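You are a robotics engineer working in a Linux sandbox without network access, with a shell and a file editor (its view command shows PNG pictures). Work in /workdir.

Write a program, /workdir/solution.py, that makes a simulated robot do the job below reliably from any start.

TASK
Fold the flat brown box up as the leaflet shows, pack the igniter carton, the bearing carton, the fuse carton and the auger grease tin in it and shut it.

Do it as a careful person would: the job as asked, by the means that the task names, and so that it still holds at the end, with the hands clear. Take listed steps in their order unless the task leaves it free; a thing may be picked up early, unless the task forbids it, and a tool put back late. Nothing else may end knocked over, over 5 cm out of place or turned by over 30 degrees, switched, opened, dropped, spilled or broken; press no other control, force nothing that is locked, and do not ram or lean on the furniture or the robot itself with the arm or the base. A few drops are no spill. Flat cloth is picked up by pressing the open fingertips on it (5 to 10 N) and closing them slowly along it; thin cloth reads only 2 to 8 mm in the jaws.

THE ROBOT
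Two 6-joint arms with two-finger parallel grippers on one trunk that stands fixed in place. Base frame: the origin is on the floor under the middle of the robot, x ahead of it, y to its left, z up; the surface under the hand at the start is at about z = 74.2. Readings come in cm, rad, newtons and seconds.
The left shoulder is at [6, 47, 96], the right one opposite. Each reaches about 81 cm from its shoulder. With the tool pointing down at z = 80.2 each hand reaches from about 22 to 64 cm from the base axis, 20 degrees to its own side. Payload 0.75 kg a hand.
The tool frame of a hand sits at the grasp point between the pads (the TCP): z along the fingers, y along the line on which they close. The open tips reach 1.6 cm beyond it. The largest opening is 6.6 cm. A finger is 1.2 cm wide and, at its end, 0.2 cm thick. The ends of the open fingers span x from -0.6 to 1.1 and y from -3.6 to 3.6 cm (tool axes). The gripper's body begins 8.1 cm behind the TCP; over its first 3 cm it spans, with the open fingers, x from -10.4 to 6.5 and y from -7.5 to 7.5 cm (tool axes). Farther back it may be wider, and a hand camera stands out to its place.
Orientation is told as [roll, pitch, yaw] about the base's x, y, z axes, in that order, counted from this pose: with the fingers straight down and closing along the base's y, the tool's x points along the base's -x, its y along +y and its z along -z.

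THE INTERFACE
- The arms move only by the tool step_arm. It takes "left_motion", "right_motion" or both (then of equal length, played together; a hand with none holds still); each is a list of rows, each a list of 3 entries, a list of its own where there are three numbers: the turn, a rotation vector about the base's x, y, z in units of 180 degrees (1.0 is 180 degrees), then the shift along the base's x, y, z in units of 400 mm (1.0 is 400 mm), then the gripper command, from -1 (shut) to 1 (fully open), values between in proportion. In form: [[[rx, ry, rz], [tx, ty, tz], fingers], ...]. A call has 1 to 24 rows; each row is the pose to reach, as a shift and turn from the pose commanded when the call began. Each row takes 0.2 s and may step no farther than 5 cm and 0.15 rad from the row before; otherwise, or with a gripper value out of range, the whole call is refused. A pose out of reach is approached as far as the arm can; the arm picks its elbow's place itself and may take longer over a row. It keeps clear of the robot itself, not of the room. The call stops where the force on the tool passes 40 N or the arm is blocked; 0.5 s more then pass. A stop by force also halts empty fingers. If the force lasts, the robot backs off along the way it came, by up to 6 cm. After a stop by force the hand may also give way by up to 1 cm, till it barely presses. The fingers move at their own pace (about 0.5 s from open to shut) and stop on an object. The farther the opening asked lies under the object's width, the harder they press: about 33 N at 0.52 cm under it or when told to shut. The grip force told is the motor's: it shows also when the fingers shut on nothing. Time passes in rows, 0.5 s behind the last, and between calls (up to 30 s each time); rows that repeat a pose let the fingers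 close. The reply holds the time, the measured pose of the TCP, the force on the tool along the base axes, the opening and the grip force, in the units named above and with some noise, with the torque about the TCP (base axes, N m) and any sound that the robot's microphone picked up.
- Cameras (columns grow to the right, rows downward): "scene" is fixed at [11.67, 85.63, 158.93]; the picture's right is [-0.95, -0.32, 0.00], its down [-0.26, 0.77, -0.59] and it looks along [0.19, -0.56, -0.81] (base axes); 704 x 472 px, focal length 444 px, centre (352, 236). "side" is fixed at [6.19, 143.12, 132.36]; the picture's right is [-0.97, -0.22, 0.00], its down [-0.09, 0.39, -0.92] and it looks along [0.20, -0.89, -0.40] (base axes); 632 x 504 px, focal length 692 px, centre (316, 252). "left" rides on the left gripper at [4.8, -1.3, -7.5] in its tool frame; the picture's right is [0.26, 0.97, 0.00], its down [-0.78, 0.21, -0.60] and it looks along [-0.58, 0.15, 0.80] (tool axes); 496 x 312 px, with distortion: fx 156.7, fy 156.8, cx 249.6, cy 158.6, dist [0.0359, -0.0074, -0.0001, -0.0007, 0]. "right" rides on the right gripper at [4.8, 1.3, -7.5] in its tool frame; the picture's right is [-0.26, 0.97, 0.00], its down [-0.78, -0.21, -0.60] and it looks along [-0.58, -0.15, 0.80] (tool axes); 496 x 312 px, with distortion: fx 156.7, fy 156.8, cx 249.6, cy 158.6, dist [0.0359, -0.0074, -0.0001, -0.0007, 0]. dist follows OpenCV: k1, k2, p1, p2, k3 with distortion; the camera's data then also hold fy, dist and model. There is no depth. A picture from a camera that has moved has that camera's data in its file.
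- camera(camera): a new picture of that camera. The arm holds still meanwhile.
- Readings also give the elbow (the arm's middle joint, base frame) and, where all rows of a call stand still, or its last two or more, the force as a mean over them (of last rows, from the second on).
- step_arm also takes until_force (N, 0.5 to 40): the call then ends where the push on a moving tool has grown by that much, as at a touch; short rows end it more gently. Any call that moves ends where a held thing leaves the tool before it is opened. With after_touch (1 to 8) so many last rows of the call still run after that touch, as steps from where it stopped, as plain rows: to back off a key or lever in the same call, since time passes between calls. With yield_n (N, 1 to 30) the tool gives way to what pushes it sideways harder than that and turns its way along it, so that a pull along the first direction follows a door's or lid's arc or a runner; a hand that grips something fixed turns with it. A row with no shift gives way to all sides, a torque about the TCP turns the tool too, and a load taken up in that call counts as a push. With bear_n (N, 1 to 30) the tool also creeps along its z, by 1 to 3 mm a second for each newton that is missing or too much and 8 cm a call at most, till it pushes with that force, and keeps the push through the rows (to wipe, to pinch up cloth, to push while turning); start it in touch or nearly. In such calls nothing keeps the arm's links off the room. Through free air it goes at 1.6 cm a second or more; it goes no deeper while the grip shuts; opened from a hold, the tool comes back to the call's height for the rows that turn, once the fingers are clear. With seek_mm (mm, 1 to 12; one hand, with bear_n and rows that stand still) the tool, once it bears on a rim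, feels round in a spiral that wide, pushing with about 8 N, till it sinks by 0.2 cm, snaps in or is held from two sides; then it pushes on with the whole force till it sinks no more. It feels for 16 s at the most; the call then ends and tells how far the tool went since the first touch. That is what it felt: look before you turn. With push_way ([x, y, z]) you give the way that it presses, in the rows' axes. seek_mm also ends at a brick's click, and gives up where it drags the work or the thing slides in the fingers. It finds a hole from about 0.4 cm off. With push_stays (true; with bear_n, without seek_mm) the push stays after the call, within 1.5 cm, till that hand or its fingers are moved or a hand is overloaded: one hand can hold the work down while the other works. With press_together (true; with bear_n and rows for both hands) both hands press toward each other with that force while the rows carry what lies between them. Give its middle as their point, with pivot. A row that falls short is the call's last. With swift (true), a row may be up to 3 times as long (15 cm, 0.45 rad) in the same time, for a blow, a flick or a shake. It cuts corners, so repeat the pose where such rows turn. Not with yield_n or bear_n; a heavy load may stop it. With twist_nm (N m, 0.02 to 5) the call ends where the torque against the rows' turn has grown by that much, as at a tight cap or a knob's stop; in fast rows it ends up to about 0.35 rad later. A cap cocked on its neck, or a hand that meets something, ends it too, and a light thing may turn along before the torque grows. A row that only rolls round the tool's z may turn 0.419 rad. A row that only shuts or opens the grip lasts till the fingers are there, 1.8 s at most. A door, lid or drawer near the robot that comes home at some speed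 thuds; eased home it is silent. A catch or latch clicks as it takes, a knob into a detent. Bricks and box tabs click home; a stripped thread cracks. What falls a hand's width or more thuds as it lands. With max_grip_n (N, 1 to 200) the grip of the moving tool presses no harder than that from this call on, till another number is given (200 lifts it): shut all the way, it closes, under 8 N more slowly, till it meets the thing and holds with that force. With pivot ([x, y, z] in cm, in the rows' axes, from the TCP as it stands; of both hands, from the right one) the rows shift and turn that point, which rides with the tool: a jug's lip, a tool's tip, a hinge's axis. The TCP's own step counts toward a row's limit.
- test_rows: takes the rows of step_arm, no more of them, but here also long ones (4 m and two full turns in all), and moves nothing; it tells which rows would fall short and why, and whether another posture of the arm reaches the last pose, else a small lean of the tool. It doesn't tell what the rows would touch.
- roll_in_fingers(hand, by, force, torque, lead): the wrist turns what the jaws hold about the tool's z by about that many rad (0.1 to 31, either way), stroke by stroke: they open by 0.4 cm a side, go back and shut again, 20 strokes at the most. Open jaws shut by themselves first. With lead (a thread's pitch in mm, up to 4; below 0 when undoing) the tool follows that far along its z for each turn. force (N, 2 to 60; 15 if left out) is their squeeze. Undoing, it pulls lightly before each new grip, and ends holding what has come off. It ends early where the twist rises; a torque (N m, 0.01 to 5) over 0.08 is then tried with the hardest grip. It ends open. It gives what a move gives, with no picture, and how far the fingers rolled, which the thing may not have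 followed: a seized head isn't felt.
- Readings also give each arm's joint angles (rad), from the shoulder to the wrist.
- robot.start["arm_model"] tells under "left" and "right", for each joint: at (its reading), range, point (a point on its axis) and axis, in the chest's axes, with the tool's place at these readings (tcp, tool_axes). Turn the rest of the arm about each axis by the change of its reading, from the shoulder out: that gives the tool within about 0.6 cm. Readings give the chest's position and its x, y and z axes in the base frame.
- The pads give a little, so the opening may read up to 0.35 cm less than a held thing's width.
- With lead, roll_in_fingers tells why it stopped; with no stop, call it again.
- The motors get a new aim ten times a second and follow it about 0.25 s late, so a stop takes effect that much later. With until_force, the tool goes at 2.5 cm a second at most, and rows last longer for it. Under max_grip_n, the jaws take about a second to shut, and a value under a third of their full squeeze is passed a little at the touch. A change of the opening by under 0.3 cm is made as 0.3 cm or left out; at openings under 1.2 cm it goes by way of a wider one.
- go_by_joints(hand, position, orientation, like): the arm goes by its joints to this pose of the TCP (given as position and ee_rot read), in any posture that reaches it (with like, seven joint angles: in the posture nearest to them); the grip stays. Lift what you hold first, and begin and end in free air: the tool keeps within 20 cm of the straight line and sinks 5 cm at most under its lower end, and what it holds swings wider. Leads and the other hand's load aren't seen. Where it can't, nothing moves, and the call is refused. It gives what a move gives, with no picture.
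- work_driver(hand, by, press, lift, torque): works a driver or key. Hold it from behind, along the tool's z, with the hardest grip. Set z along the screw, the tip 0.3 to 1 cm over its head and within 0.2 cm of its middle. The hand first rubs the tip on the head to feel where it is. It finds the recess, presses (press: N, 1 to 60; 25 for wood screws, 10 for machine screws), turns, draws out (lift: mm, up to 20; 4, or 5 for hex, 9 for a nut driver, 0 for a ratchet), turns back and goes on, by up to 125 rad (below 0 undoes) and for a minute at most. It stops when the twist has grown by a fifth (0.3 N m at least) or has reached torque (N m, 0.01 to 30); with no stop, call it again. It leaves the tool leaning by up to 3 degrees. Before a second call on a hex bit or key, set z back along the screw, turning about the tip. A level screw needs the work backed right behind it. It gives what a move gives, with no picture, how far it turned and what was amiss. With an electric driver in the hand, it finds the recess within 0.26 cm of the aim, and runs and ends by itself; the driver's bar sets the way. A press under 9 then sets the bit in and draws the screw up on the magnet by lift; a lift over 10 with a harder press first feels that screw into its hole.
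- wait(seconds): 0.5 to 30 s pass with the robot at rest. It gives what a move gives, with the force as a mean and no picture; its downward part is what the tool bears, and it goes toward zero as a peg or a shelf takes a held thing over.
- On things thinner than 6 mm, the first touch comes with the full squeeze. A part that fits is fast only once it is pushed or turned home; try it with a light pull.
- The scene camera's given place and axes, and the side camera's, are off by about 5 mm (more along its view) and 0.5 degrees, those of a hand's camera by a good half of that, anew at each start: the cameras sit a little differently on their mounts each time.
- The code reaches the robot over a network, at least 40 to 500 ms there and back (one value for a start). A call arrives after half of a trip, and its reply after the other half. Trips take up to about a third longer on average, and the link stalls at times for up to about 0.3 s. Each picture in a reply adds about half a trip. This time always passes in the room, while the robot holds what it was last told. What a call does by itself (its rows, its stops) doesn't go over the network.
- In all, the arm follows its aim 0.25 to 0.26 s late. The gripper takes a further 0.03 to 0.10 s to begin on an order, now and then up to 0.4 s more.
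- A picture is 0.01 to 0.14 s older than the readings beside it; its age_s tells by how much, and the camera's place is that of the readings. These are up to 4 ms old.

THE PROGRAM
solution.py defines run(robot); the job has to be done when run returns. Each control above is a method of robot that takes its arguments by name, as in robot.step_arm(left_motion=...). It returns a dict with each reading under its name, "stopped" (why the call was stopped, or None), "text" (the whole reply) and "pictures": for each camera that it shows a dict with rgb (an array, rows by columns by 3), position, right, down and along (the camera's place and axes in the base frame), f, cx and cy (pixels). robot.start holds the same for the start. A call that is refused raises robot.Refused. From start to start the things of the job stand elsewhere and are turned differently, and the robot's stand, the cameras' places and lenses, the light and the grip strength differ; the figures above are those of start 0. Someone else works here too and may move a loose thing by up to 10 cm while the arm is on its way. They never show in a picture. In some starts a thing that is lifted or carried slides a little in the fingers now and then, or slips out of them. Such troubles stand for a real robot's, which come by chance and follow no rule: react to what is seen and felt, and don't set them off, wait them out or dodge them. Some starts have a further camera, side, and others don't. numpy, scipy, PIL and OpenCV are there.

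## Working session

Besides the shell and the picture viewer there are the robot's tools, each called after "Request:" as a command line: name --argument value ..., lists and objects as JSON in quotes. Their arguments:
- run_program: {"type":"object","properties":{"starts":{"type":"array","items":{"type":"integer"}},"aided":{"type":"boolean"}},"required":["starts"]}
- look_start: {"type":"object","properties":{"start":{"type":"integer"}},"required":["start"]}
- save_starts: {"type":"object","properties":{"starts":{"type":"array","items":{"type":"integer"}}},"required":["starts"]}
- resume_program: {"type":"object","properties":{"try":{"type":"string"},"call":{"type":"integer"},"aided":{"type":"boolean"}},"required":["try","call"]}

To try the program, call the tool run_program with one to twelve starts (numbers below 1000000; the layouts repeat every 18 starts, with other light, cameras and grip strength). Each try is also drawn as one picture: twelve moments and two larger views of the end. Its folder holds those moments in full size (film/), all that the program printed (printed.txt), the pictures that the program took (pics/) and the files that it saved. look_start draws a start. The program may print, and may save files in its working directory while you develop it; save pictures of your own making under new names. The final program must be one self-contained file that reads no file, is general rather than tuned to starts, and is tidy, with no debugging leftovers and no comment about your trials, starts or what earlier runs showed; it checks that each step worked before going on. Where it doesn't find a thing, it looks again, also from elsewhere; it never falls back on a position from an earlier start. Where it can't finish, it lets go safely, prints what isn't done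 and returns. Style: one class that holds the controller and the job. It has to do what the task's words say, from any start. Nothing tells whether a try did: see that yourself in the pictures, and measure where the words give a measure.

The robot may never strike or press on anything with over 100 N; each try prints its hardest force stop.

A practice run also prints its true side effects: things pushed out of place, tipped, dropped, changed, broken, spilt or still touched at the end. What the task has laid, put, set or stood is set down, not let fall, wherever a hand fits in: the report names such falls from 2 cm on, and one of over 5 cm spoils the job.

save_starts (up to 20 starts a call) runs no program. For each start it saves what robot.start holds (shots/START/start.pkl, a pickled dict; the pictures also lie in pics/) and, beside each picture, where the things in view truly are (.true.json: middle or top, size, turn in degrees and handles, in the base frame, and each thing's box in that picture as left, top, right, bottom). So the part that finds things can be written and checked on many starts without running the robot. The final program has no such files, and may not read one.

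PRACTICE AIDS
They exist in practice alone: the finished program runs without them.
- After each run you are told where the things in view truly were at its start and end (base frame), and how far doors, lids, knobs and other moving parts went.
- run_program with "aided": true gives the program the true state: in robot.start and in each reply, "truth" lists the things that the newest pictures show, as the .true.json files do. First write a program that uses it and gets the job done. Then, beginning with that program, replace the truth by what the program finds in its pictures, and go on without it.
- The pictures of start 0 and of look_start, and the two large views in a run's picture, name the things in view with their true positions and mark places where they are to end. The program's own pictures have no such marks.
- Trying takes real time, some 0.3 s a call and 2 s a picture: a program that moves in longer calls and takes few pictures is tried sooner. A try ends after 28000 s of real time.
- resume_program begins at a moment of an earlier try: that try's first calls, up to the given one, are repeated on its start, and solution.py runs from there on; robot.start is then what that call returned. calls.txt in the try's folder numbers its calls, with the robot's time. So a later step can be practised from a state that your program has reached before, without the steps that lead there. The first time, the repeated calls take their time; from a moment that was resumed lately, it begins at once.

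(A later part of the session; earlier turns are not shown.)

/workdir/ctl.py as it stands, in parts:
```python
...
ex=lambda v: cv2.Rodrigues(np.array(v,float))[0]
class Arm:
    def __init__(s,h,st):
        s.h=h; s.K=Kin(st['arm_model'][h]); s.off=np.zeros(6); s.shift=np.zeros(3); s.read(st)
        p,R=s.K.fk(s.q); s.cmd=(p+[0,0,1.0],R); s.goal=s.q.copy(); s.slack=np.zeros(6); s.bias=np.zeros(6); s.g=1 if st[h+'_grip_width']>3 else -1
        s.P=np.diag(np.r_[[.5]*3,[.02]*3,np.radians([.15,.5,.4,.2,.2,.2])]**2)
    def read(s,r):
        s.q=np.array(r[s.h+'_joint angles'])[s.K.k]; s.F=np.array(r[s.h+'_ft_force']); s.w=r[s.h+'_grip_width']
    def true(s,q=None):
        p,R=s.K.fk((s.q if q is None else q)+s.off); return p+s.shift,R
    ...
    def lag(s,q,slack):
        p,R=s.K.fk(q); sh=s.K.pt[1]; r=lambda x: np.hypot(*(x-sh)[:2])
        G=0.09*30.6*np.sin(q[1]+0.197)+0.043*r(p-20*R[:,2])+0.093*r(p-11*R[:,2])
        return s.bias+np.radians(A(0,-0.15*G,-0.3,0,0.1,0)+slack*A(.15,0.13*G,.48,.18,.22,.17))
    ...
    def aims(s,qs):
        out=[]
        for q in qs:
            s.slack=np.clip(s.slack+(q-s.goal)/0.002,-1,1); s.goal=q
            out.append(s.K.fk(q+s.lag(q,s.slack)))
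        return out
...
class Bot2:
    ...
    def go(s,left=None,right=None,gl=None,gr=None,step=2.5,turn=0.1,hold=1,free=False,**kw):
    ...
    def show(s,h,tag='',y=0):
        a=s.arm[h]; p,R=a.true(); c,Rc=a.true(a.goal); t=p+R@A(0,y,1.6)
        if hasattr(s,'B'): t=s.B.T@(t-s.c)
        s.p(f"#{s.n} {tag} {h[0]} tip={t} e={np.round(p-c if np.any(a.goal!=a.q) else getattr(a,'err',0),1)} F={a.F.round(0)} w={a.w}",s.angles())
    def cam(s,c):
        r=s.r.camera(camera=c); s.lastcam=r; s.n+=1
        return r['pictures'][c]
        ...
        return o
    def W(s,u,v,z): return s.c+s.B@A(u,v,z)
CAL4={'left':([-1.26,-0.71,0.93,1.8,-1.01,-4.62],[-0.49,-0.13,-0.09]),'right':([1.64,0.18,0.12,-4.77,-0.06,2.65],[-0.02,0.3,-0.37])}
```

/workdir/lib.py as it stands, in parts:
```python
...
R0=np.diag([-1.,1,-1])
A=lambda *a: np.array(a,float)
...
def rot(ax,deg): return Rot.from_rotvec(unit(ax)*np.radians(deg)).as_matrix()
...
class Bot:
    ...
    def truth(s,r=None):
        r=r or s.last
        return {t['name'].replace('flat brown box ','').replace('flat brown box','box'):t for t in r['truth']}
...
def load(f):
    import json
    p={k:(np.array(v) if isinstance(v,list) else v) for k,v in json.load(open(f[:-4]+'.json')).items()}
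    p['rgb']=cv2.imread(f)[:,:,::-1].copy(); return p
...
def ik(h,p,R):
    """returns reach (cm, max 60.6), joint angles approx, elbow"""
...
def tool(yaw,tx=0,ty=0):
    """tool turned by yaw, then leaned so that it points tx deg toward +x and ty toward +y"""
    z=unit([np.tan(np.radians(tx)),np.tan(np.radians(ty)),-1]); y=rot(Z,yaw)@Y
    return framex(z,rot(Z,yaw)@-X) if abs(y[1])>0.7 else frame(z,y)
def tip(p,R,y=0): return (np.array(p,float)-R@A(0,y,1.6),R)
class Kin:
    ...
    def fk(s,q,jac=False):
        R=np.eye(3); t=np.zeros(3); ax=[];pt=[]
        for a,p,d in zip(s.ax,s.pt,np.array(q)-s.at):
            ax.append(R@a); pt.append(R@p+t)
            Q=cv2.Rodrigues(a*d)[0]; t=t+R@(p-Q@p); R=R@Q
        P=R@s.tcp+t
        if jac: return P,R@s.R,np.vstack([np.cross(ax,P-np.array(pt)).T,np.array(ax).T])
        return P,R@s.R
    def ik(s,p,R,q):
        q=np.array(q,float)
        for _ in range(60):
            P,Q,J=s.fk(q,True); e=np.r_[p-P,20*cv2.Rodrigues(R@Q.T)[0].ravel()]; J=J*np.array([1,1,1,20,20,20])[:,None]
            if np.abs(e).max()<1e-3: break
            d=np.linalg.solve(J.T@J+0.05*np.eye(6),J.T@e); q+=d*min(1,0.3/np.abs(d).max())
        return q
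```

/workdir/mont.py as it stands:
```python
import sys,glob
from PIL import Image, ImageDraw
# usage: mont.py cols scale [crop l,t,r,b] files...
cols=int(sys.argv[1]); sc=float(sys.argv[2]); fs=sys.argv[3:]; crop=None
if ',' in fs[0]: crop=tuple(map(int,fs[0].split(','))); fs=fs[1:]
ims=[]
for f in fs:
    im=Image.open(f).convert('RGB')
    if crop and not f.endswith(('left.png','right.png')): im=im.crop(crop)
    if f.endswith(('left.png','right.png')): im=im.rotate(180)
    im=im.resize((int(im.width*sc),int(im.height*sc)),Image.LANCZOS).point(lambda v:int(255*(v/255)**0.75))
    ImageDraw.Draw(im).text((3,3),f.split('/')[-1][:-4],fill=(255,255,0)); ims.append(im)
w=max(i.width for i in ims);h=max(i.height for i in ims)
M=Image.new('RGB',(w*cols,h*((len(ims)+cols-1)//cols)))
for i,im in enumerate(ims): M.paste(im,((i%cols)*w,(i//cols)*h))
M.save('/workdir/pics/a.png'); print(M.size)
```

Request:
run_program --starts '[4]' --aided true

```text
start 4: the program ran to its end; ended at 90 s after 28 calls; force stops 0; side effects: spares box is still touched; picture: runs/007_start4/film.png
truly, at the start (base frame, cm): flat brown box middle [36.3, 9.4, 74.3], turned 3.0 degrees; igniter carton middle [39.6, -16.9, 75.3], turned -72.0 degrees; flat brown box inside top [36.3, 9.5, 74.5], turned 3.0 degrees; bearing carton middle [51.0, -24.7, 75.2], turned 140.0 degrees; fuse carton middle [36.7, -28.7, 75.2], turned -78.0 degrees; auger grease tin middle [53.1, -12.3, 75.3], turned -42.0 degrees; flat brown box front wall middle [37.0, -2.2, 74.3], turned to -0.0 degrees (shut 90.0, open 0.0); flat brown box left side middle [23.7, 8.6, 74.3], turned to 0.0 degrees (shut 90.0, open 0.0); flat brown box wall top middle [37.2, -5.0, 74.3], turned to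 -0.0 degrees (shut 90.0, open 0.0); flat brown box left front ear middle [24.5, -3.1, 74.3], turned to -0.0 degrees (shut 90.0, open 0.0); flat brown box back wall middle [35.7, 21.0, 74.3], turned to -0.0 degrees (shut 90.0, open 0.0); flat brown box right side middle [48.9, 10.1, 74.3], turned to 0.0 degrees (shut 90.0, open 0.0); flat brown box inner wall middle [37.4, -7.8, 74.3], turned to 0.0 degrees (shut 90.0, open 0.0); flat brown box right front ear middle [49.6, -1.6, 74.3], turned to -0.0 degrees (shut 90.0, open 0.0); flat brown box left back ear middle [23.1, 20.2, 74.3], turned to 0.0 degrees (shut 90.0, open 0.0); flat brown box right back ear middle [48.2, 21.7, 74.3], turned to 0.0 degrees (shut 90.0, open 0.0)
truly, at the end (base frame, cm): flat brown box middle [36.4, 10.1, 74.3], turned 3.0 degrees; igniter carton middle [39.6, -16.9, 75.3], turned -72.0 degrees; flat brown box inside top [36.4, 10.3, 74.5], turned 3.0 degrees; bearing carton middle [51.0, -24.7, 75.2], turned 140.0 degrees; fuse carton middle [36.7, -28.7, 75.2], turned -78.0 degrees; auger grease tin middle [53.1, -12.3, 75.3], turned -42.0 degrees; flat brown box right side middle [49.0, 10.8, 74.3], turned to 0.0 degrees (shut 90.0, open 0.0); flat brown box left side middle [23.8, 9.4, 74.4], turned to 0.0 degrees (shut 90.0, open 0.0); flat brown box right back ear middle [48.3, 22.4, 74.4], turned to 0.0 degrees (shut 90.0, open 0.0); flat brown box back wall middle [35.7, 21.7, 74.3], turned to 0.0 degrees (shut 90.0, open 0.0); flat brown box front wall middle [37.1, -1.5, 74.4], turned to 0.0 degrees (shut 90.0, open 0.0); flat brown box right front ear middle [49.6, -0.9, 74.4], turned to 0.0 degrees (shut 90.0, open 0.0); flat brown box left back ear middle [23.1, 20.9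, 74.4], turned to 0.0 degrees (shut 90.0, open 0.0); flat brown box left front ear middle [24.5, -2.4, 74.4], turned to 0.0 degrees (shut 90.0, open 0.0); flat brown box wall top middle [37.2, -4.3, 74.4], turned to -0.0 degrees (shut 90.0, open 0.0); flat brown box inner wall middle [37.4, -7.0, 74.4], turned to -0.0 degrees (shut 90.0, open 0.0)
truly, parts that move: flat brown box front wall turns from 90 (shut) to 0 (open) degrees: -0 at the start, -0 to -0 on the way, 0 at the end; flat brown box left side turns from 90 (shut) to 0 (open) degrees: 0 at the start, 0 to 0 on the way, 0 at the end; flat brown box wall top turns from 90 (shut) to 0 (open) degrees: -0 at the start, -0 to -0 on the way, -0 at the end; flat brown box left front ear turns from 90 (shut) to 0 (open) degrees: -0 at the start, -0 to -0 on the way, 0 at the end; flat brown box back wall turns from 90 (shut) to 0 (open) degrees: -0 at the start, -0 to -0 on the way, 0 at the end; flat brown box right side turns from 90 (shut) to 0 (open) degrees: 0 at the start, 0 to 0 on the way, 0 at the end; flat brown box inner wall turns from 90 (shut) to 0 (open) degrees: 0 at the start, 0 to 0 on the way, -0 at the end; flat brown box right front ear turns from 90 (shut) to 0 (open) degrees: -0 at the start, -0 to -0 on the way, 0 at the end
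```

```bash
cd /workdir; cat $(ls -d runs/* | tail -1)/log.txt
```

```text
#1  r tip=[-6.23  0.89  5.34] e=[-0.2 -0.1 -0.7] F=[-4. -6.  2.] w=0.0  box=[36.3, 9.4, 74.3],3.0,0
#1  l tip=[16.41  1.29  5.73] e=[-0.1  0.3 -0.3] F=[-8.  3.  1.] w=0.0 
#2  r tip=[-5.96  1.03  2.97] e=[ 0.  0. -0.] F=[-4. -5.  2.] w=0.0 
#2  l tip=[16.39  0.89  3.12] e=[-0.1 -0.1  0.1] F=[ 1. -1.  1.] w=0.0 
#3  r tip=[-5.91  1.03  1.5 ] e=[0.1 0.  0. ] F=[-3. -6.  2.] w=0.0 
#3  l tip=[16.19  0.94  1.21] e=[-0.3 -0.1 -0.3] F=[-3.  1.  1.] w=0.0 
#4 0.8 r tip=[-6.03  0.95  0.87] e=[-0.  -0.   0.1] F=[1. 2. 2.] w=0.0 
#4 0.8 l tip=[16.57  0.84  0.91] e=[ 0.1 -0.2  0.1] F=[-8.  4.  3.] w=0.0 
#5 -0.3 r tip=[-5.87  1.26  0.53] e=[0.1 0.3 0.8] F=[-4. -7.  7.] w=0.0  box=[36.5, 9.7, 74.3],3.0,0
#5 -0.3 l tip=[16.64  0.89  0.58] e=[ 0.1 -0.1  0.7] F=[-7.  4.  8.] w=0.0 
#6 15.5 l tip=[16.18  1.03  0.61] e=[0.6 0.1 0.7] F=[ 9. -4. -0.] w=0.0  box=[36.5, 9.8, 74.3],3.0,0
#7 15 l tip=[15.72  1.03  0.62] e=[0.7 0.1 0.7] F=[10. -1.  0.] w=0.0 
#8 14.5 l tip=[15.23  1.    0.63] e=[0.7 0.1 0.7] F=[12. -4.  1.] w=0.0  box=[36.4, 9.9, 74.3],3.0,0
#10 10 l tip=[14.23  0.94  0.94] e=[-0.1 -0.1  0. ] F=[ 7. -4. -3.] w=0.0  box=[36.2, 9.9, 74.3],3.0,0
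#11 20 l tip=[14.19  0.97  1.59] e=[-0. -0. -0.] F=[ 7. -4. -2.] w=0.0  box=[36.3, 9.9, 74.3],3.0,0
#12 30 l tip=[13.86  0.95  2.35] e=[-0.  -0.1  0. ] F=[ 6. -4. -2.] w=0.0  box=[36.3, 10.0, 74.3],3.0,0
#13 45 l tip=[13.16  1.01  3.07] e=[0.2 0.  0.1] F=[ 7. -3. -2.] w=0.0 
#14 60 l tip=[12.16  1.03  3.66] e=[0.  0.  0.1] F=[ 7. -3. -2.] w=0.0 
#16 90 l tip=[10.26  1.09  4.22] e=[0.1 0.1 0.1] F=[ 5. -3. -3.] w=0.0 
#17 back l tip=[13.41  1.07  2.26] e=[-0.2  0.1  0.1] F=[-7.  3.  2.] w=0.0 
#17 wait l tip=[13.41  1.07  2.26] e=[-0.2  0.1  0.1] F=[-7.  3.  2.] w=0.0 
#18 110 l tip=[8.74 0.98 4.08] e=[-0.1 -0.   0.2] F=[ 5. -3. -3.] w=0.0 
#19 back l tip=[13.56  0.99  2.36] e=[-0.1 -0.   0.2] F=[-6.  3.  1.] w=0.0 
#19 wait l tip=[13.56  0.99  2.36] e=[-0.1 -0.   0.2] F=[-6.  3.  1.] w=0.0  box=[36.3, 10.1, 74.3],3.0,0
#20 130 l tip=[7.52 0.96 3.41] e=[-0.1 -0.   0.2] F=[ 5. -3. -3.] w=0.0  box=[36.4, 10.1, 74.3],3.0,0
#21 back l tip=[13.69  1.02  2.27] e=[0.1 0.  0.1] F=[-7.  2.  1.] w=0.0 
#21 wait l tip=[13.69  1.02  2.27] e=[0.1 0.  0.1] F=[-7.  2.  1.] w=0.0 
#22 150 l tip=[6.72 0.87 2.29] e=[ 0.  -0.1  0.1] F=[ 2. -0.  2.] w=0.0 
#23 back l tip=[13.52  1.04  2.31] e=[-0.1  0.   0.2] F=[-7.  3.  1.] w=0.0 
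#23 wait l tip=[13.52  1.04  2.31] e=[-0.1  0.   0.2] F=[-7.  3.  1.] w=0.0 
```

```bash
cd /workdir; python3 - <<'E'
s=open('ctl.py').read()
s=s.replace("s.off=np.zeros(6);","s.off=np.zeros(6); s.push=np.zeros(3); s.at=np.zeros(3);")
s=s.replace("""            out.append(s.K.fk(q+s.lag(q,s.slack)))""","""            p,R,J=s.K.fk(q+s.off,True); tau=J.T@np.r_[s.push/100,np.cross(R@s.at/100,s.push)]
            out.append(s.K.fk(q+s.lag(q,s.slack)+tau/KP))""")
s=s.replace("class Arm:","KP=A(100,265,227,20,37,10)\nclass Arm:")
s+='''
    def sync(s):
        t=s.truth()
        if 'box' in t: s.c=A(*t['box']['centre'][:2],74.2)
        if 'front wall' in t and 'back wall' in t:
            d=A(*t['back wall']['pivot'])-A(*t['front wall']['pivot']); s.B=rot(Z,np.degrees(np.arctan2(-d[0],d[1])))
'''.replace('\n    def sync','    def sync',1) if False else ''
s=s.replace("    def W(s,u,v,z)","""    def sync(s):
        t=s.truth()
        if 'box' in t: s.c=A(*t['box']['centre'][:2],74.2)
        if 'front wall' in t and 'back wall' in t:
            d=A(*t['back wall']['pivot'])-A(*t['front wall']['pivot']); s.B=rot(Z,np.degrees(np.arctan2(-d[0],d[1])))
    def W(s,u,v,z)""")
open('ctl.py','w').write(s)
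E
cat > solution.py <<'E'
import sys; sys.path.insert(0,'/workdir')
from ctl import *
def run(robot):
    b=Bot2(robot,CAL4); b.c=A(36.32,9.42,74.2); b.B=B=rot(Z,3.45); W=b.W; L=b.arm['left']; Rt=b.arm['right']
    # stiffness with the right hand on the bare table
    P=A(30,-18,74.2); data=[]
    for z in(8,3,1,0.2): b.go(right=tip(P+z*Z,R0),gr=-1,free=True)
    for f in((0,0,-8),(0,0,-16),(0,0,-24),(8,0,-24),(-8,0,-24),(0,8,-24),(0,-8,-24),(0,0,-24),(0,0,-8)):
        Rt.push=A(*f); Rt.at=A(0,0,1.6); b.go(right=tip(P+0.1*Z,R0),hold=3); data.append((Rt.q,Rt.K.ik(*Rt.cmd,Rt.q),Rt.F,b.last['right_torque'],f))
    pickle.dump(data,open('stiff.pkl','wb')); Rt.push=A(0,0,0)
    b.go(right=tip(P+8*Z,R0))
    Rr=B@tool(90,0,45); b.go(right=tip(W(13,-12,8),Rr),gr=1)
    # one-handed lift; tool y = +u, inner finger at -y
    v=5; w=6.6
    def pose(phi,w,u0=9.3,z=0.3):
        R=B@rot(Y,-phi)@tool(-90); return tip(W(u0,v,z),R,-w/2)
    for z in (6,2,0.8): b.go(left=pose(-2,w,z=z),gl=1,free=True)
    L.at=A(0,-3.3,1.6); L.push=A(0,0,-12); b.go(left=pose(-2,w),hold=2); b.show('left','press',-3.3)
    b.cam('left')
    b.go(left=pose(-2,5.9),gl=-1,max_grip_n=6,hold=6); b.show('left','squeeze',-L.w/2)
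    for phi in(3,8,15,25,35):
        b.go(left=pose(phi,L.w),turn=0.04); b.show('left',phi,-L.w/2)
        if phi==15: b.cam('left'); b.cam('right')
    b.cam('left'); b.cam('right')
    b.go(gl=1,hold=3); b.show('left','open')
    b.cam('left')
E
```

```text
(no output)
```

Request:
run_program --starts '[4]' --aided true

```text
start 4: the program ran to its end; ended at 54 s after 32 calls; force stops 1, the hardest at 57 N; side effects: spares box is still touched; picture: runs/008_start4/film.png
truly, at the start (base frame, cm): flat brown box middle [36.3, 9.4, 74.3], turned 3.0 degrees; igniter carton middle [39.6, -16.9, 75.3], turned -72.0 degrees; flat brown box inside top [36.3, 9.5, 74.5], turned 3.0 degrees; bearing carton middle [51.0, -24.7, 75.2], turned 140.0 degrees; fuse carton middle [36.7, -28.7, 75.2], turned -78.0 degrees; auger grease tin middle [53.1, -12.3, 75.3], turned -42.0 degrees; flat brown box front wall middle [37.0, -2.2, 74.3], turned to -0.0 degrees (shut 90.0, open 0.0); flat brown box left side middle [23.7, 8.6, 74.3], turned to 0.0 degrees (shut 90.0, open 0.0); flat brown box wall top middle [37.2, -5.0, 74.3], turned to -0.0 degrees (shut 90.0, open 0.0); flat brown box left front ear middle [24.5, -3.1, 74.3], turned to -0.0 degrees (shut 90.0, open 0.0); flat brown box back wall middle [35.7, 21.0, 74.3], turned to -0.0 degrees (shut 90.0, open 0.0); flat brown box right side middle [48.9, 10.1, 74.3], turned to 0.0 degrees (shut 90.0, open 0.0); flat brown box inner wall middle [37.4, -7.8, 74.3], turned to 0.0 degrees (shut 90.0, open 0.0); flat brown box right front ear middle [49.6, -1.6, 74.3], turned to -0.0 degrees (shut 90.0, open 0.0); flat brown box left back ear middle [23.1, 20.2, 74.3], turned to 0.0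 degrees (shut 90.0, open 0.0); flat brown box right back ear middle [48.2, 21.7, 74.3], turned to 0.0 degrees (shut 90.0, open 0.0)
truly, at the end (base frame, cm): flat brown box middle [35.2, 9.1, 74.3], turned 4.0 degrees; igniter carton middle [39.6, -16.9, 75.3], turned -72.0 degrees; flat brown box inside top [35.1, 9.3, 74.5], turned 4.0 degrees; bearing carton middle [51.0, -24.7, 75.2], turned 140.0 degrees; fuse carton middle [36.7, -28.7, 75.2], turned -78.0 degrees; auger grease tin middle [53.1, -12.3, 75.3], turned -42.0 degrees; flat brown box right side middle [47.7, 10.0, 74.4], turned to 0.3 degrees (shut 90.0, open 0.0); flat brown box right back ear middle [46.9, 21.5, 74.4], turned to 0.0 degrees (shut 90.0, open 0.0); flat brown box right front ear middle [48.6, -1.7, 74.4], turned to 0.0 degrees (shut 90.0, open 0.0); flat brown box back wall middle [34.3, 20.7, 74.3], turned to 0.0 degrees (shut 90.0, open 0.0); flat brown box front wall middle [36.0, -2.5, 74.4], turned to 0.1 degrees (shut 90.0, open 0.0); flat brown box wall top middle [36.2, -5.3, 74.4], turned to 0.0 degrees (shut 90.0, open 0.0); flat brown box right lid wing middle [45.1, 32.9, 74.4], turned to 0.0 degrees (shut 90.0, open 0.0); flat brown box inner wall middle [36.4, -8.0, 74.4], turned to 0.0 degrees (shut 90.0, open 0.0); flat brown box lid middle [33.6, 31.8, 74.4], turned to -0.0 degrees (shut 90.0, open 0.0); flat brown box left side middle [22.6, 8.2, 74.4], turned to 0.0 degrees (shut 90.0, open 0.0)
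truly, parts that move: flat brown box front wall turns from 90 (shut) to 0 (open) degrees: -0 at the start, -0 to 0.1 on the way, 0.1 at the end; flat brown box left side turns from 90 (shut) to 0 (open) degrees: 0 at the start, 0 to 0 on the way, 0 at the end; flat brown box wall top turns from 90 (shut) to 0 (open) degrees: -0 at the start, -0 to -0 on the way, 0 at the end; flat brown box left front ear turns from 90 (shut) to 0 (open) degrees: -0 at the start, -0 to -0 on the way, -0 at the end; flat brown box back wall turns from 90 (shut) to 0 (open) degrees: -0 at the start, -0 to -0 on the way, 0 at the end; flat brown box right side turns from 90 (shut) to 0 (open) degrees: 0 at the start, 0 to 6 on the way, 0.3 at the end; flat brown box inner wall turns from 90 (shut) to 0 (open) degrees: 0 at the start, 0 to 0 on the way, 0 at the end; flat brown box right front ear turns from 90 (shut) to 0 (open) degrees: -0 at the start, -0 to -0 on the way, 0 at the end
```

```bash
cd /workdir; R=$(ls -d runs/* | tail -1); cat $R/log.txt; cat > t.py <<E
from ctl import *
st=pickle.load(open('shots/4/start.pkl','rb')); K=Kin(st['arm_model']['right'])
for q,qc,F,T,f in pickle.load(open('$R/stiff.pkl','rb')):
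    p,R,J=K.fk(q,True); print(f,'F',F,'e',np.degrees(qc-q),'tau',J.T@np.r_[F/100,T],p)
E
python3 t.py; python3 mont.py 3 1 $(ls $R/pics/*.png | tail -6)
```

```text
   >> ['stops so far: 1, the hardest at 57 N', 'stopped in row 4 (right hand): the force on the tool passed its limit at 57 N (the readings are from after the stop); the commanded pose is now the measured one']
   STOP stopped in row 4 (right hand): the force on the tool passed its limit at 57 N (the readings are from after the stop); the commanded pose is now the measured one
   >> ['stops so far: 1, the hardest at 57 N']
   >> ['stops so far: 1, the hardest at 57 N']
   >> ['stops so far: 1, the hardest at 57 N']
   >> ['stops so far: 1, the hardest at 57 N']
   >> ['stops so far: 1, the hardest at 57 N']
   >> ['stops so far: 1, the hardest at 57 N']
   >> ['stops so far: 1, the hardest at 57 N']
   >> ['stops so far: 1, the hardest at 57 N']
   >> ['stops so far: 1, the hardest at 57 N']
#19 press l tip=[9.09 5.12 0.33] e=[-0.2  0.1  0. ] F=[-9.  5. 20.] w=6.59  box=[36.3, 9.4, 74.3],3.0,0
   >> ['stops so far: 1, the hardest at 57 N']
#21 squeeze l tip=[9.38 5.13 0.39] e=[0.  0.1 0.1] F=[ 2. -4.  4.] w=5.81  box=[36.5, 9.3, 74.3],3.0,0
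   >> ['stops so far: 1, the hardest at 57 N']
#22 3 l tip=[9.31 5.13 0.37] e=[-0.   0.1  0.1] F=[ 7. -5.  6.] w=5.8 RS=6
   >> ['stops so far: 1, the hardest at 57 N']
#23 8 l tip=[9.54 5.19 0.45] e=[-0.6  0.1  0. ] F=[ 1. -2.  8.] w=4.1  box=[36.7, 9.4, 74.3],4.0,0
   >> ['stops so far: 1, the hardest at 57 N']
#24 15 l tip=[10.29  5.19  0.48] e=[-0.6  0.2 -0.2] F=[ 4. -4.  6.] w=0.88  box=[37.1, 9.3, 74.3],4.0,0
   >> ['stops so far: 1, the hardest at 57 N']
#27 25 l tip=[9.69 5.31 0.47] e=[-0.   0.3 -0. ] F=[ 7. -4.  6.] w=0.0  box=[36.6, 9.4, 74.4],4.0,0
   >> ['stops so far: 1, the hardest at 57 N']
#28 35 l tip=[9.37 5.33 0.43] e=[0.1 0.3 0.1] F=[ 4. -0. 14.] w=0.0  box=[36.3, 9.4, 74.3],4.0,0
   >> ['stops so far: 1, the hardest at 57 N']
#31 open l tip=[10.65  5.21  2.36] e=[1.3 0.3 2. ] F=[ 4.  3. 13.] w=6.44  box=[35.2, 9.1, 74.3],4.0,0
(0, 0, -8) F [2.1 1.4 7.9] e [ 0.13 -0.18  0.37  0.2  -0.02 -0.15] tau [-0.32 -3.47 -2.53  0.05 -0.52  0.06] [ 30.08 -18.37  76.06]
(0, 0, -16) F [ 1.7  0.4 14.3] e [ 0.13  0.35  0.74  0.19 -0.02 -0.04] tau [-0.38 -5.65 -3.24 -0.1  -0.3  -0.01] [ 30.05 -18.4   75.98]
(0, 0, -24) F [ 3.4  2.4 22.6] e [ 0.13  1.    1.11  0.19 -0.02 -0.15] tau [-0.34 -9.19 -5.8  -0.   -0.71 -0.06] [ 30.05 -18.4   75.98]
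(8, 0, -24) F [-13.7   0.5  29.3] e [-1.3   0.87  0.47 -1.5  -1.39 -0.32] tau [ 3.92 -8.83 -1.14  1.7   2.28  0.14] [ 30.17 -18.36  76.03]
(-8, 0, -24) F [18.8  1.6 20. ] e [ 1.5   1.35  1.64  1.66  1.3  -0.03] tau [ -4.89 -10.59 -10.01  -1.6   -3.29  -0.13] [ 29.85 -18.39  76.05]
(0, 8, -24) F [-3.3 -5.4  6.5] e [0. 0. 0. 0. 0. 0.] tau [-0.33 -1.04  1.69 -0.19  1.37 -0.  ] [ 29.74 -18.39  76.  ]
(0, -8, -24) F [0.8 7.4 3.8] e [-0.3  -0.32  0.68 -1.46  0.43  0.72] tau [ 1.56 -2.79 -3.48  0.68 -1.3  -0.01] [ 30.02 -19.31  76.02]
(0, 0, -24) F [-0.4 -2.2  1.7] e [ 0.8  -0.6  -0.13 -0.84 -0.42  0.94] tau [-0.36 -0.09  0.69 -0.22  0.53 -0.05] [ 30.06 -18.88  75.99]
(0, 0, -8) F [ 1.5  0.5 -3. ] e [ 0.52 -1.27 -0.36 -1.01 -0.08  0.83] tau [-0.29  0.96  0.07 -0.13 -0.18 -0.01] [ 30.39 -18.2   76.56]
(1488, 624)
```

View /workdir/pics/a.png

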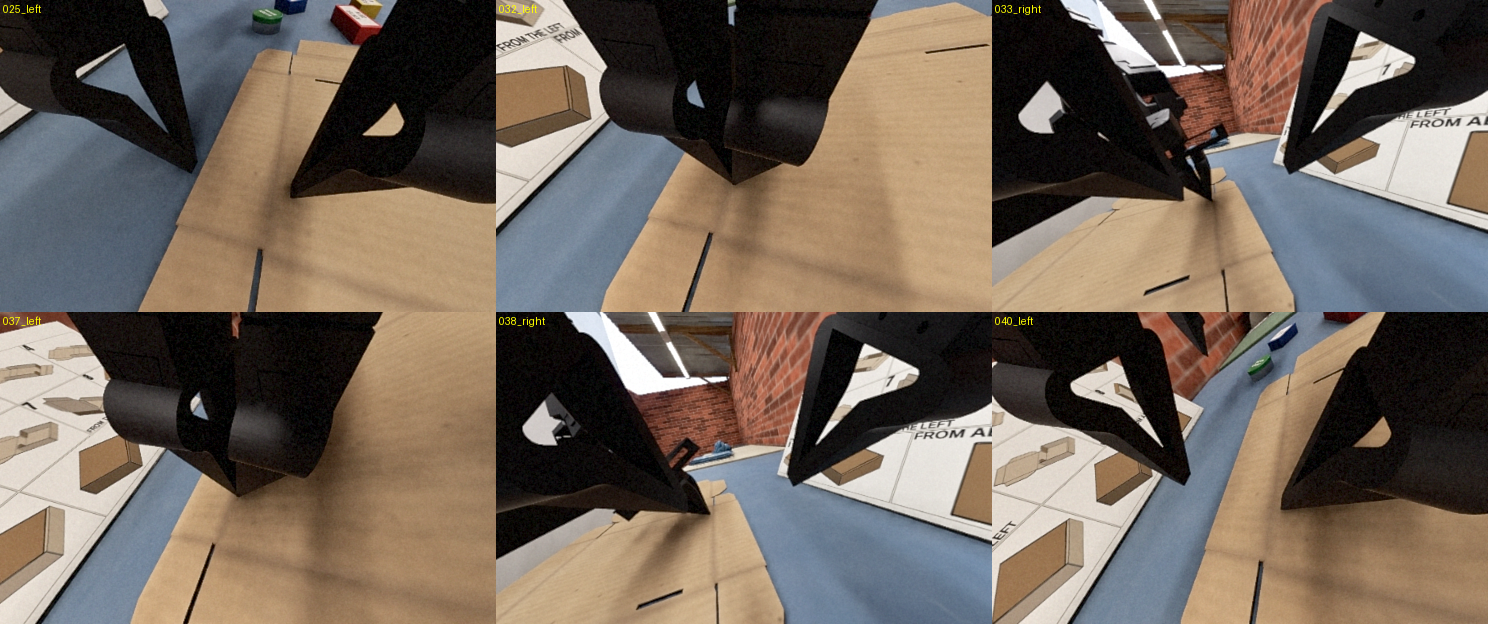

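```bash
cd /workdir; sed -i 's/KP=A(100,265,227,20,37,10)/KP=A(180,280,280,60,110,20)/; s/if not l.startswith((.left_./if not l.startswith(("stops so","left_"/' ctl.py
cat > solution.py <<'E'
import sys; sys.path.insert(0,'/workdir')
from ctl import *
def run(robot):
    b=Bot2(robot,CAL4); b.c=A(36.32,9.42,74.2); b.B=B=rot(Z,3.45); W=b.W; L=b.arm['left']; Rt=b.arm['right']
    Rr=B@tool(90,0,45); b.go(right=tip(W(13,-14,5),Rr),gr=1)
    v=5; w=6.6
    def pose(phi,w,u0=9.0,z=0.3):
        R=b.B@rot(Y,-phi)@tool(-90); return tip(W(u0,v,z),R,-w/2)
    for N,tops in((10,(3,6,10,15,25)),(10,(25,)),(18,(25,))):
        b.sync(); L.push=A(0,0,0)
        for z in (6,2,0.8): b.go(left=pose(-2.5,w,z=z),gl=1,free=True)
        L.at=A(0,-3.3,1.6); L.push=A(0,0,-18); b.go(left=pose(-2.5,w),hold=2); b.show('left','press',-3.3)
        b.go(left=pose(-2.5,6.1),gl=-1,max_grip_n=N,hold=5); b.show('left','squeeze',-L.w/2); b.p(b.last['left_grip_force'])
        ww=L.w
        for phi in tops:
            b.go(left=pose(phi,ww),turn=0.05); b.show('left',phi,-L.w/2)
            if L.w<4: break
        b.cam('left'); b.cam('right')
        L.push=A(0,0,0); b.go(left=pose(phi,ww,z=0.6),gl=1,hold=3); b.show('left','open')
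        b.last=robot.wait(seconds=10); b.show('left','wait')
        b.go(left=pose(phi,w,z=6))
        if b.truth().get('right side',{}).get('now',0)>3: break
E
```

```text
(no output)
```

Request:
run_program --starts '[4]' --aided true

```text
start 4: the program ran to its end; ended at 90 s after 37 calls; force stops 0; side effects: none; picture: runs/009_start4/film.png
truly, at the start (base frame, cm): flat brown box middle [36.3, 9.4, 74.3], turned 3.0 degrees; igniter carton middle [39.6, -16.9, 75.3], turned -72.0 degrees; flat brown box inside top [36.3, 9.5, 74.5], turned 3.0 degrees; bearing carton middle [51.0, -24.7, 75.2], turned 140.0 degrees; fuse carton middle [36.7, -28.7, 75.2], turned -78.0 degrees; auger grease tin middle [53.1, -12.3, 75.3], turned -42.0 degrees; flat brown box front wall middle [37.0, -2.2, 74.3], turned to -0.0 degrees (shut 90.0, open 0.0); flat brown box left side middle [23.7, 8.6, 74.3], turned to 0.0 degrees (shut 90.0, open 0.0); flat brown box wall top middle [37.2, -5.0, 74.3], turned to -0.0 degrees (shut 90.0, open 0.0); flat brown box left front ear middle [24.5, -3.1, 74.3], turned to -0.0 degrees (shut 90.0, open 0.0); flat brown box back wall middle [35.7, 21.0, 74.3], turned to -0.0 degrees (shut 90.0, open 0.0); flat brown box right side middle [48.9, 10.1, 74.3], turned to 0.0 degrees (shut 90.0, open 0.0); flat brown box inner wall middle [37.4, -7.8, 74.3], turned to 0.0 degrees (shut 90.0, open 0.0); flat brown box right front ear middle [49.6, -1.6, 74.3], turned to -0.0 degrees (shut 90.0, open 0.0); flat brown box left back ear middle [23.1, 20.2, 74.3], turned to 0.0 degrees (shut 90.0, open 0.0); flat brown box right back ear middle [48.2, 21.7, 74.3], turned to 0.0 degrees (shut 90.0, open 0.0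)
truly, at the end (base frame, cm): flat brown box middle [31.5, 9.4, 74.4], turned 2.0 degrees; igniter carton middle [39.6, -16.9, 75.3], turned -72.0 degrees; flat brown box inside top [31.5, 9.5, 74.5], turned 2.0 degrees; bearing carton middle [51.0, -24.7, 75.2], turned 140.0 degrees; fuse carton middle [36.7, -28.7, 75.2], turned -78.0 degrees; auger grease tin middle [53.1, -12.3, 75.3], turned -42.0 degrees; flat brown box right front ear middle [44.5, -1.9, 74.6], turned to 0.1 degrees (shut 90.0, open 0.0); flat brown box right side middle [44.1, 9.8, 74.6], turned to 6.7 degrees (shut 90.0, open 0.0); flat brown box right back ear middle [43.6, 21.4, 74.7], turned to 0.4 degrees (shut 90.0, open 0.0); flat brown box back wall middle [31.1, 21.0, 74.3], turned to -0.0 degrees (shut 90.0, open 0.0); flat brown box wall top middle [32.0, -5.0, 74.4], turned to -0.0 degrees (shut 90.0, open 0.0); flat brown box inner wall middle [32.1, -7.8, 74.4], turned to -0.0 degrees (shut 90.0, open 0.0); flat brown box front wall middle [31.9, -2.2, 74.4], turned to 0.1 degrees (shut 90.0, open 0.0); flat brown box right lid wing middle [42.2, 32.8, 74.4], turned to 0.4 degrees (shut 90.0, open 0.0); flat brown box lid middle [30.7, 32.1, 74.3], turned to 0.0 degrees (shut 90.0, open 0.0); flat brown box left side middle [18.9, 8.9, 74.4], turned to 0.0 degrees (shut 90.0, open 0.0)
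truly, parts that move: flat brown box front wall turns from 90 (shut) to 0 (open) degrees: -0 at the start, -0 to 0.1 on the way, 0.1 at the end; flat brown box left side turns from 90 (shut) to 0 (open) degrees: 0 at the start, 0 to 0 on the way, 0 at the end; flat brown box wall top turns from 90 (shut) to 0 (open) degrees: -0 at the start, -0 to -0 on the way, -0 at the end; flat brown box left front ear turns from 90 (shut) to 0 (open) degrees: -0 at the start, -0 to -0 on the way, -0 at the end; flat brown box back wall turns from 90 (shut) to 0 (open) degrees: -0 at the start, -0 to -0 on the way, -0 at the end; flat brown box right side turns from 90 (shut) to 0 (open) degrees: 0 at the start, 0 to 13.8 on the way, 6.7 at the end; flat brown box inner wall turns from 90 (shut) to 0 (open) degrees: 0 at the start, 0 to 0 on the way, -0 at the end; flat brown box right front ear turns from 90 (shut) to 0 (open) degrees: -0 at the start, -0 to 0.1 on the way, 0.1 at the end
```

```bash
cd /workdir; R=$(ls -d runs/* | tail -1); cat $R/log.txt
```

```text
#5 press l tip=[8.98 5.   0.39] e=[-0.  -0.   0.1] F=[-4.  1. 27.] w=6.47  box=[36.3, 9.4, 74.3],3.0,0
#6 squeeze l tip=[9.24 4.95 0.36] e=[ 0.1 -0.   0.1] F=[ 4. -3.  8.] w=5.87  box=[36.5, 9.4, 74.3],3.0,0
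9.0
#7 3 l tip=[9.3  5.02 0.42] e=[0.3 0.  0.1] F=[ 8. -6.  9.] w=5.84 RS=7 box=[36.4, 9.4, 74.3],3.0,0
#8 6 l tip=[9.2  5.09 0.39] e=[0.1 0.1 0.1] F=[ 8. -6.  8.] w=5.66 RS=9 box=[36.3, 9.4, 74.3],4.0,0
#9 10 l tip=[9.22 5.02 0.47] e=[0.1 0.  0.1] F=[ 8. -4.  8.] w=5.63 RS=14
#10 15 l tip=[9.47 5.04 0.48] e=[-0.5  0.  -0.1] F=[ 1. -2.  4.] w=3.88  box=[36.5, 9.4, 74.3],4.0,0
#13 open l tip=[11.69  5.19  1.44] e=[-0.2  0.2  0.1] F=[-2.  2. -2.] w=6.59  box=[35.8, 9.4, 74.4],4.0,0
#13 wait l tip=[11.69  5.19  1.44] e=[-0.2  0.2  0.1] F=[-2.  2. -2.] w=6.59 
#18 press l tip=[9.05 5.1  0.34] e=[0.  0.1 0. ] F=[-12.   8.  22.] w=6.45 
#19 squeeze l tip=[9.39 5.02 0.37] e=[0.2 0.  0.1] F=[ 4. -1. 10.] w=5.8  box=[36.0, 9.4, 74.3],4.0,0
9.1
#20 25 l tip=[9.6  5.1  0.51] e=[-0.5  0.1 -0.3] F=[ 2. -3.  3.] w=3.25 RS=2 box=[36.2, 9.5, 74.3],4.0,0
#23 open l tip=[11.3   5.2   1.84] e=[-0.3  0.2  0. ] F=[-1.  1. -0.] w=6.59 RS=2 box=[35.2, 9.4, 74.4],4.0,0
#23 wait l tip=[11.3   5.2   1.84] e=[-0.3  0.2  0. ] F=[-1.  1. -0.] w=6.59 RS=2
#28 press l tip=[9.04 5.08 0.44] e=[0.  0.1 0.1] F=[-12.   9.  22.] w=6.47 RS=2
#29 squeeze l tip=[10.27  5.15  0.41] e=[0.3 0.2 0.2] F=[ 4. -1.  9.] w=4.19 RS=5 box=[34.7, 9.3, 74.3],4.0,0
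13.4
#30 25 l tip=[9.74 5.18 0.64] e=[-0.4  0.2 -0.2] F=[ 0. -1.  2.] w=1.76 RS=8 box=[33.8, 9.2, 74.3],5.0,0
#33 open l tip=[10.98  5.09  1.98] e=[0.1 0.1 0.5] F=[0. 2. 1.] w=6.55 RS=3 box=[31.5, 9.5, 74.4],2.0,0
#33 wait l tip=[10.98  5.09  1.98] e=[0.1 0.1 0.5] F=[0. 2. 1.] w=6.55 RS=7 box=[31.5, 9.4, 74.4],2.0,0
```

```bash
cd /workdir; cat > solution.py <<'E'
import sys; sys.path.insert(0,'/workdir')
from ctl import *
def run(robot):
    b=Bot2(robot,CAL4); b.c=A(36.32,9.42,74.2); b.B=B=rot(Z,3.45); W=b.W; L=b.arm['left']; Rt=b.arm['right']
    v=1; w=3.3
    Rr=B@tool(90,0,28); Rl=B@tool(-90,-12,-30)
    corner=lambda p,R,y=0,x=0.6: (p-R@A(x,y,1.6),R)
    for z in (6,2,0.8):
        b.go(right=corner(W(-6,v,z+.3),Rr),left=corner(W(15.8,v,z),Rl,w/2),gl=0,gr=-1,free=True)
    b.show('left','hover',w/2)
    Rt.at=A(.6,0,1.6); Rt.push=A(0,0,-20); L.at=A(.6,w/2,1.6); L.push=A(0,0,-3)
    b.go(right=corner(W(-6,v,.3),Rr),left=corner(W(15.8,v,0),Rl,w/2)); b.show('right','press'); b.show('left','press',w/2); b.sync()
    arc=lambda a,r: corner(W(10.15+r*np.cos(np.radians(a)),v,r*np.sin(np.radians(a))),Rl,w/2)
    b.go(left=arc(0,4.9),step=0.4); b.show('left','edge',w/2)
    N=14; Rt.push=B@A(N*.5,0,-20); L.push=B@A(-N,0,-2); b.go(left=arc(0,4.9),right=corner(W(-6,v,.3),Rr)); b.show('left','N',w/2); b.show('right')
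    b.cam('left')
    for a in(5,10,15,20,25,30,40,50):
        L.push=B@(-N*A(np.cos(np.radians(a)),0,np.sin(np.radians(a)))+min(a/3,4)*A(-np.sin(np.radians(a)),0,np.cos(np.radians(a))))
        b.go(left=arc(a,4.9),step=0.3); b.show('left',a,w/2)
        if b.truth()['right side']['now']<a/3: break
    b.cam('left')
    L.push=A(0,0,0); Rt.push=A(0,0,-20); b.go(left=arc(a,6.5),right=corner(W(-6,v,.3),Rr)); b.show('left','off',w/2)
    b.last=robot.wait(seconds=10); b.show('left','wait')
E
```

```text
(no output)
```

Request:
run_program --starts '[4]' --aided true

```text
start 4: the program ran to its end; ended at 26 s after 11 calls; force stops 0; side effects: spares box is still touched; picture: runs/010_start4/film.png
truly, at the start (base frame, cm): flat brown box middle [36.3, 9.4, 74.3], turned 3.0 degrees; igniter carton middle [39.6, -16.9, 75.3], turned -72.0 degrees; flat brown box inside top [36.3, 9.5, 74.5], turned 3.0 degrees; bearing carton middle [51.0, -24.7, 75.2], turned 140.0 degrees; fuse carton middle [36.7, -28.7, 75.2], turned -78.0 degrees; auger grease tin middle [53.1, -12.3, 75.3], turned -42.0 degrees; flat brown box front wall middle [37.0, -2.2, 74.3], turned to -0.0 degrees (shut 90.0, open 0.0); flat brown box left side middle [23.7, 8.6, 74.3], turned to 0.0 degrees (shut 90.0, open 0.0); flat brown box wall top middle [37.2, -5.0, 74.3], turned to -0.0 degrees (shut 90.0, open 0.0); flat brown box left front ear middle [24.5, -3.1, 74.3], turned to -0.0 degrees (shut 90.0, open 0.0); flat brown box back wall middle [35.7, 21.0, 74.3], turned to -0.0 degrees (shut 90.0, open 0.0); flat brown box right side middle [48.9, 10.1, 74.3], turned to 0.0 degrees (shut 90.0, open 0.0); flat brown box inner wall middle [37.4, -7.8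, 74.3], turned to 0.0 degrees (shut 90.0, open 0.0); flat brown box right front ear middle [49.6, -1.6, 74.3], turned to -0.0 degrees (shut 90.0, open 0.0); flat brown box left back ear middle [23.1, 20.2, 74.3], turned to 0.0 degrees (shut 90.0, open 0.0); flat brown box right back ear middle [48.2, 21.7, 74.3], turned to 0.0 degrees (shut 90.0, open 0.0)
truly, at the end (base frame, cm): flat brown box middle [36.3, 9.3, 74.3], turned 3.0 degrees; igniter carton middle [39.6, -16.9, 75.3], turned -72.0 degrees; flat brown box inside top [36.3, 9.5, 74.5], turned 3.0 degrees; bearing carton middle [51.0, -24.7, 75.2], turned 140.0 degrees; fuse carton middle [36.7, -28.7, 75.2], turned -78.0 degrees; auger grease tin middle [53.1, -12.3, 75.3], turned -42.0 degrees; flat brown box right side middle [48.9, 10.1, 74.3], turned to -0.0 degrees (shut 90.0, open 0.0); flat brown box left side middle [23.7, 8.6, 74.4], turned to 0.0 degrees (shut 90.0, open 0.0); flat brown box right back ear middle [48.2, 21.6, 74.4], turned to 0.1 degrees (shut 90.0, open 0.0); flat brown box back wall middle [35.7, 21.0, 74.3], turned to 0.0 degrees (shut 90.0, open 0.0); flat brown box left back ear middle [23.1, 20.2, 74.4], turned to 0.0 degrees (shut 90.0, open 0.0); flat brown box right front ear middle [49.6, -1.6, 74.4], turned to 0.0 degrees (shut 90.0, open 0.0); flat brown box front wall middle [37.0, -2.3, 74.4], turned to 0.0 degrees (shut 90.0, open 0.0); flat brown box left front ear middle [24.4, -3.1, 74.4], turned to 0.0 degrees (shut 90.0, open 0.0); flat brown box wall top middle [37.2, -5.0, 74.4], turned to -0.0 degrees (shut 90.0, open 0.0); flat brown box inner wall middle [37.3, -7.8, 74.4], turned to -0.0 degrees (shut 90.0, open 0.0)
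truly, parts that move: flat brown box front wall turns from 90 (shut) to 0 (open) degrees: -0 at the start, -0 to -0 on the way, 0 at the end; flat brown box left side turns from 90 (shut) to 0 (open) degrees: 0 at the start, 0 to 0 on the way, 0 at the end; flat brown box wall top turns from 90 (shut) to 0 (open) degrees: -0 at the start, -0 to -0 on the way, -0 at the end; flat brown box left front ear turns from 90 (shut) to 0 (open) degrees: -0 at the start, -0 to -0 on the way, 0 at the end; flat brown box back wall turns from 90 (shut) to 0 (open) degrees: -0 at the start, -0 to -0 on the way, 0 at the end; flat brown box right side turns from 90 (shut) to 0 (open) degrees: 0 at the start, 0 to 0 on the way, -0 at the end; flat brown box inner wall turns from 90 (shut) to 0 (open) degrees: 0 at the start, 0 to 0 on the way, -0 at the end; flat brown box right front ear turns from 90 (shut) to 0 (open) degrees: -0 at the start, -0 to -0 on the way, 0 at the end
```

```bash
cd /workdir; R=$(ls -d runs/* | tail -1); cat $R/log.txt
```

```text
#3 hover l tip=[15.88  0.35  1.1 ] e=[ 0.1 -0.1 -0. ] F=[ 1. -1.  1.] w=3.3  box=[36.3, 9.4, 74.3],3.0,0
#4 press r tip=[-6.22  1.3   0.41] e=[-0.2 -0.2 -0.2] F=[ 1.  2. 24.] w=0.0 
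#4 press l tip=[15.71  0.45  0.5 ] e=[-0.1 -0.   0.2] F=[-12.   9.  10.] w=3.21 
#5 edge l tip=[15.31  0.55  0.52] e=[0.2 0.1 0.2] F=[ 9. -4.  1.] w=3.33 
#6 N l tip=[14.85  0.41  0.51] e=[-0.2 -0.1  0.2] F=[14.  1. -0.] w=3.5 
#6  r tip=[-6.2   1.33  0.4 ] e=[-0.2 -0.2 -0.2] F=[-8. -2. 21.] w=0.0 
#8 5 l tip=[13.54 -0.18  0.77] e=[-1.4 -0.7  0.1] F=[8. 0. 1.] w=3.32 
#10 off l tip=[16.33  0.37  0.92] e=[-0.3 -0.1  0.1] F=[-6.  2.  2.] w=3.3 
#10 wait l tip=[14.71  0.52  1.2 ] e=[-0.3 -0.1  0.1] F=[-6.  2.  2.] w=3.3  box=[36.3, 9.3, 74.3],3.0,0
```

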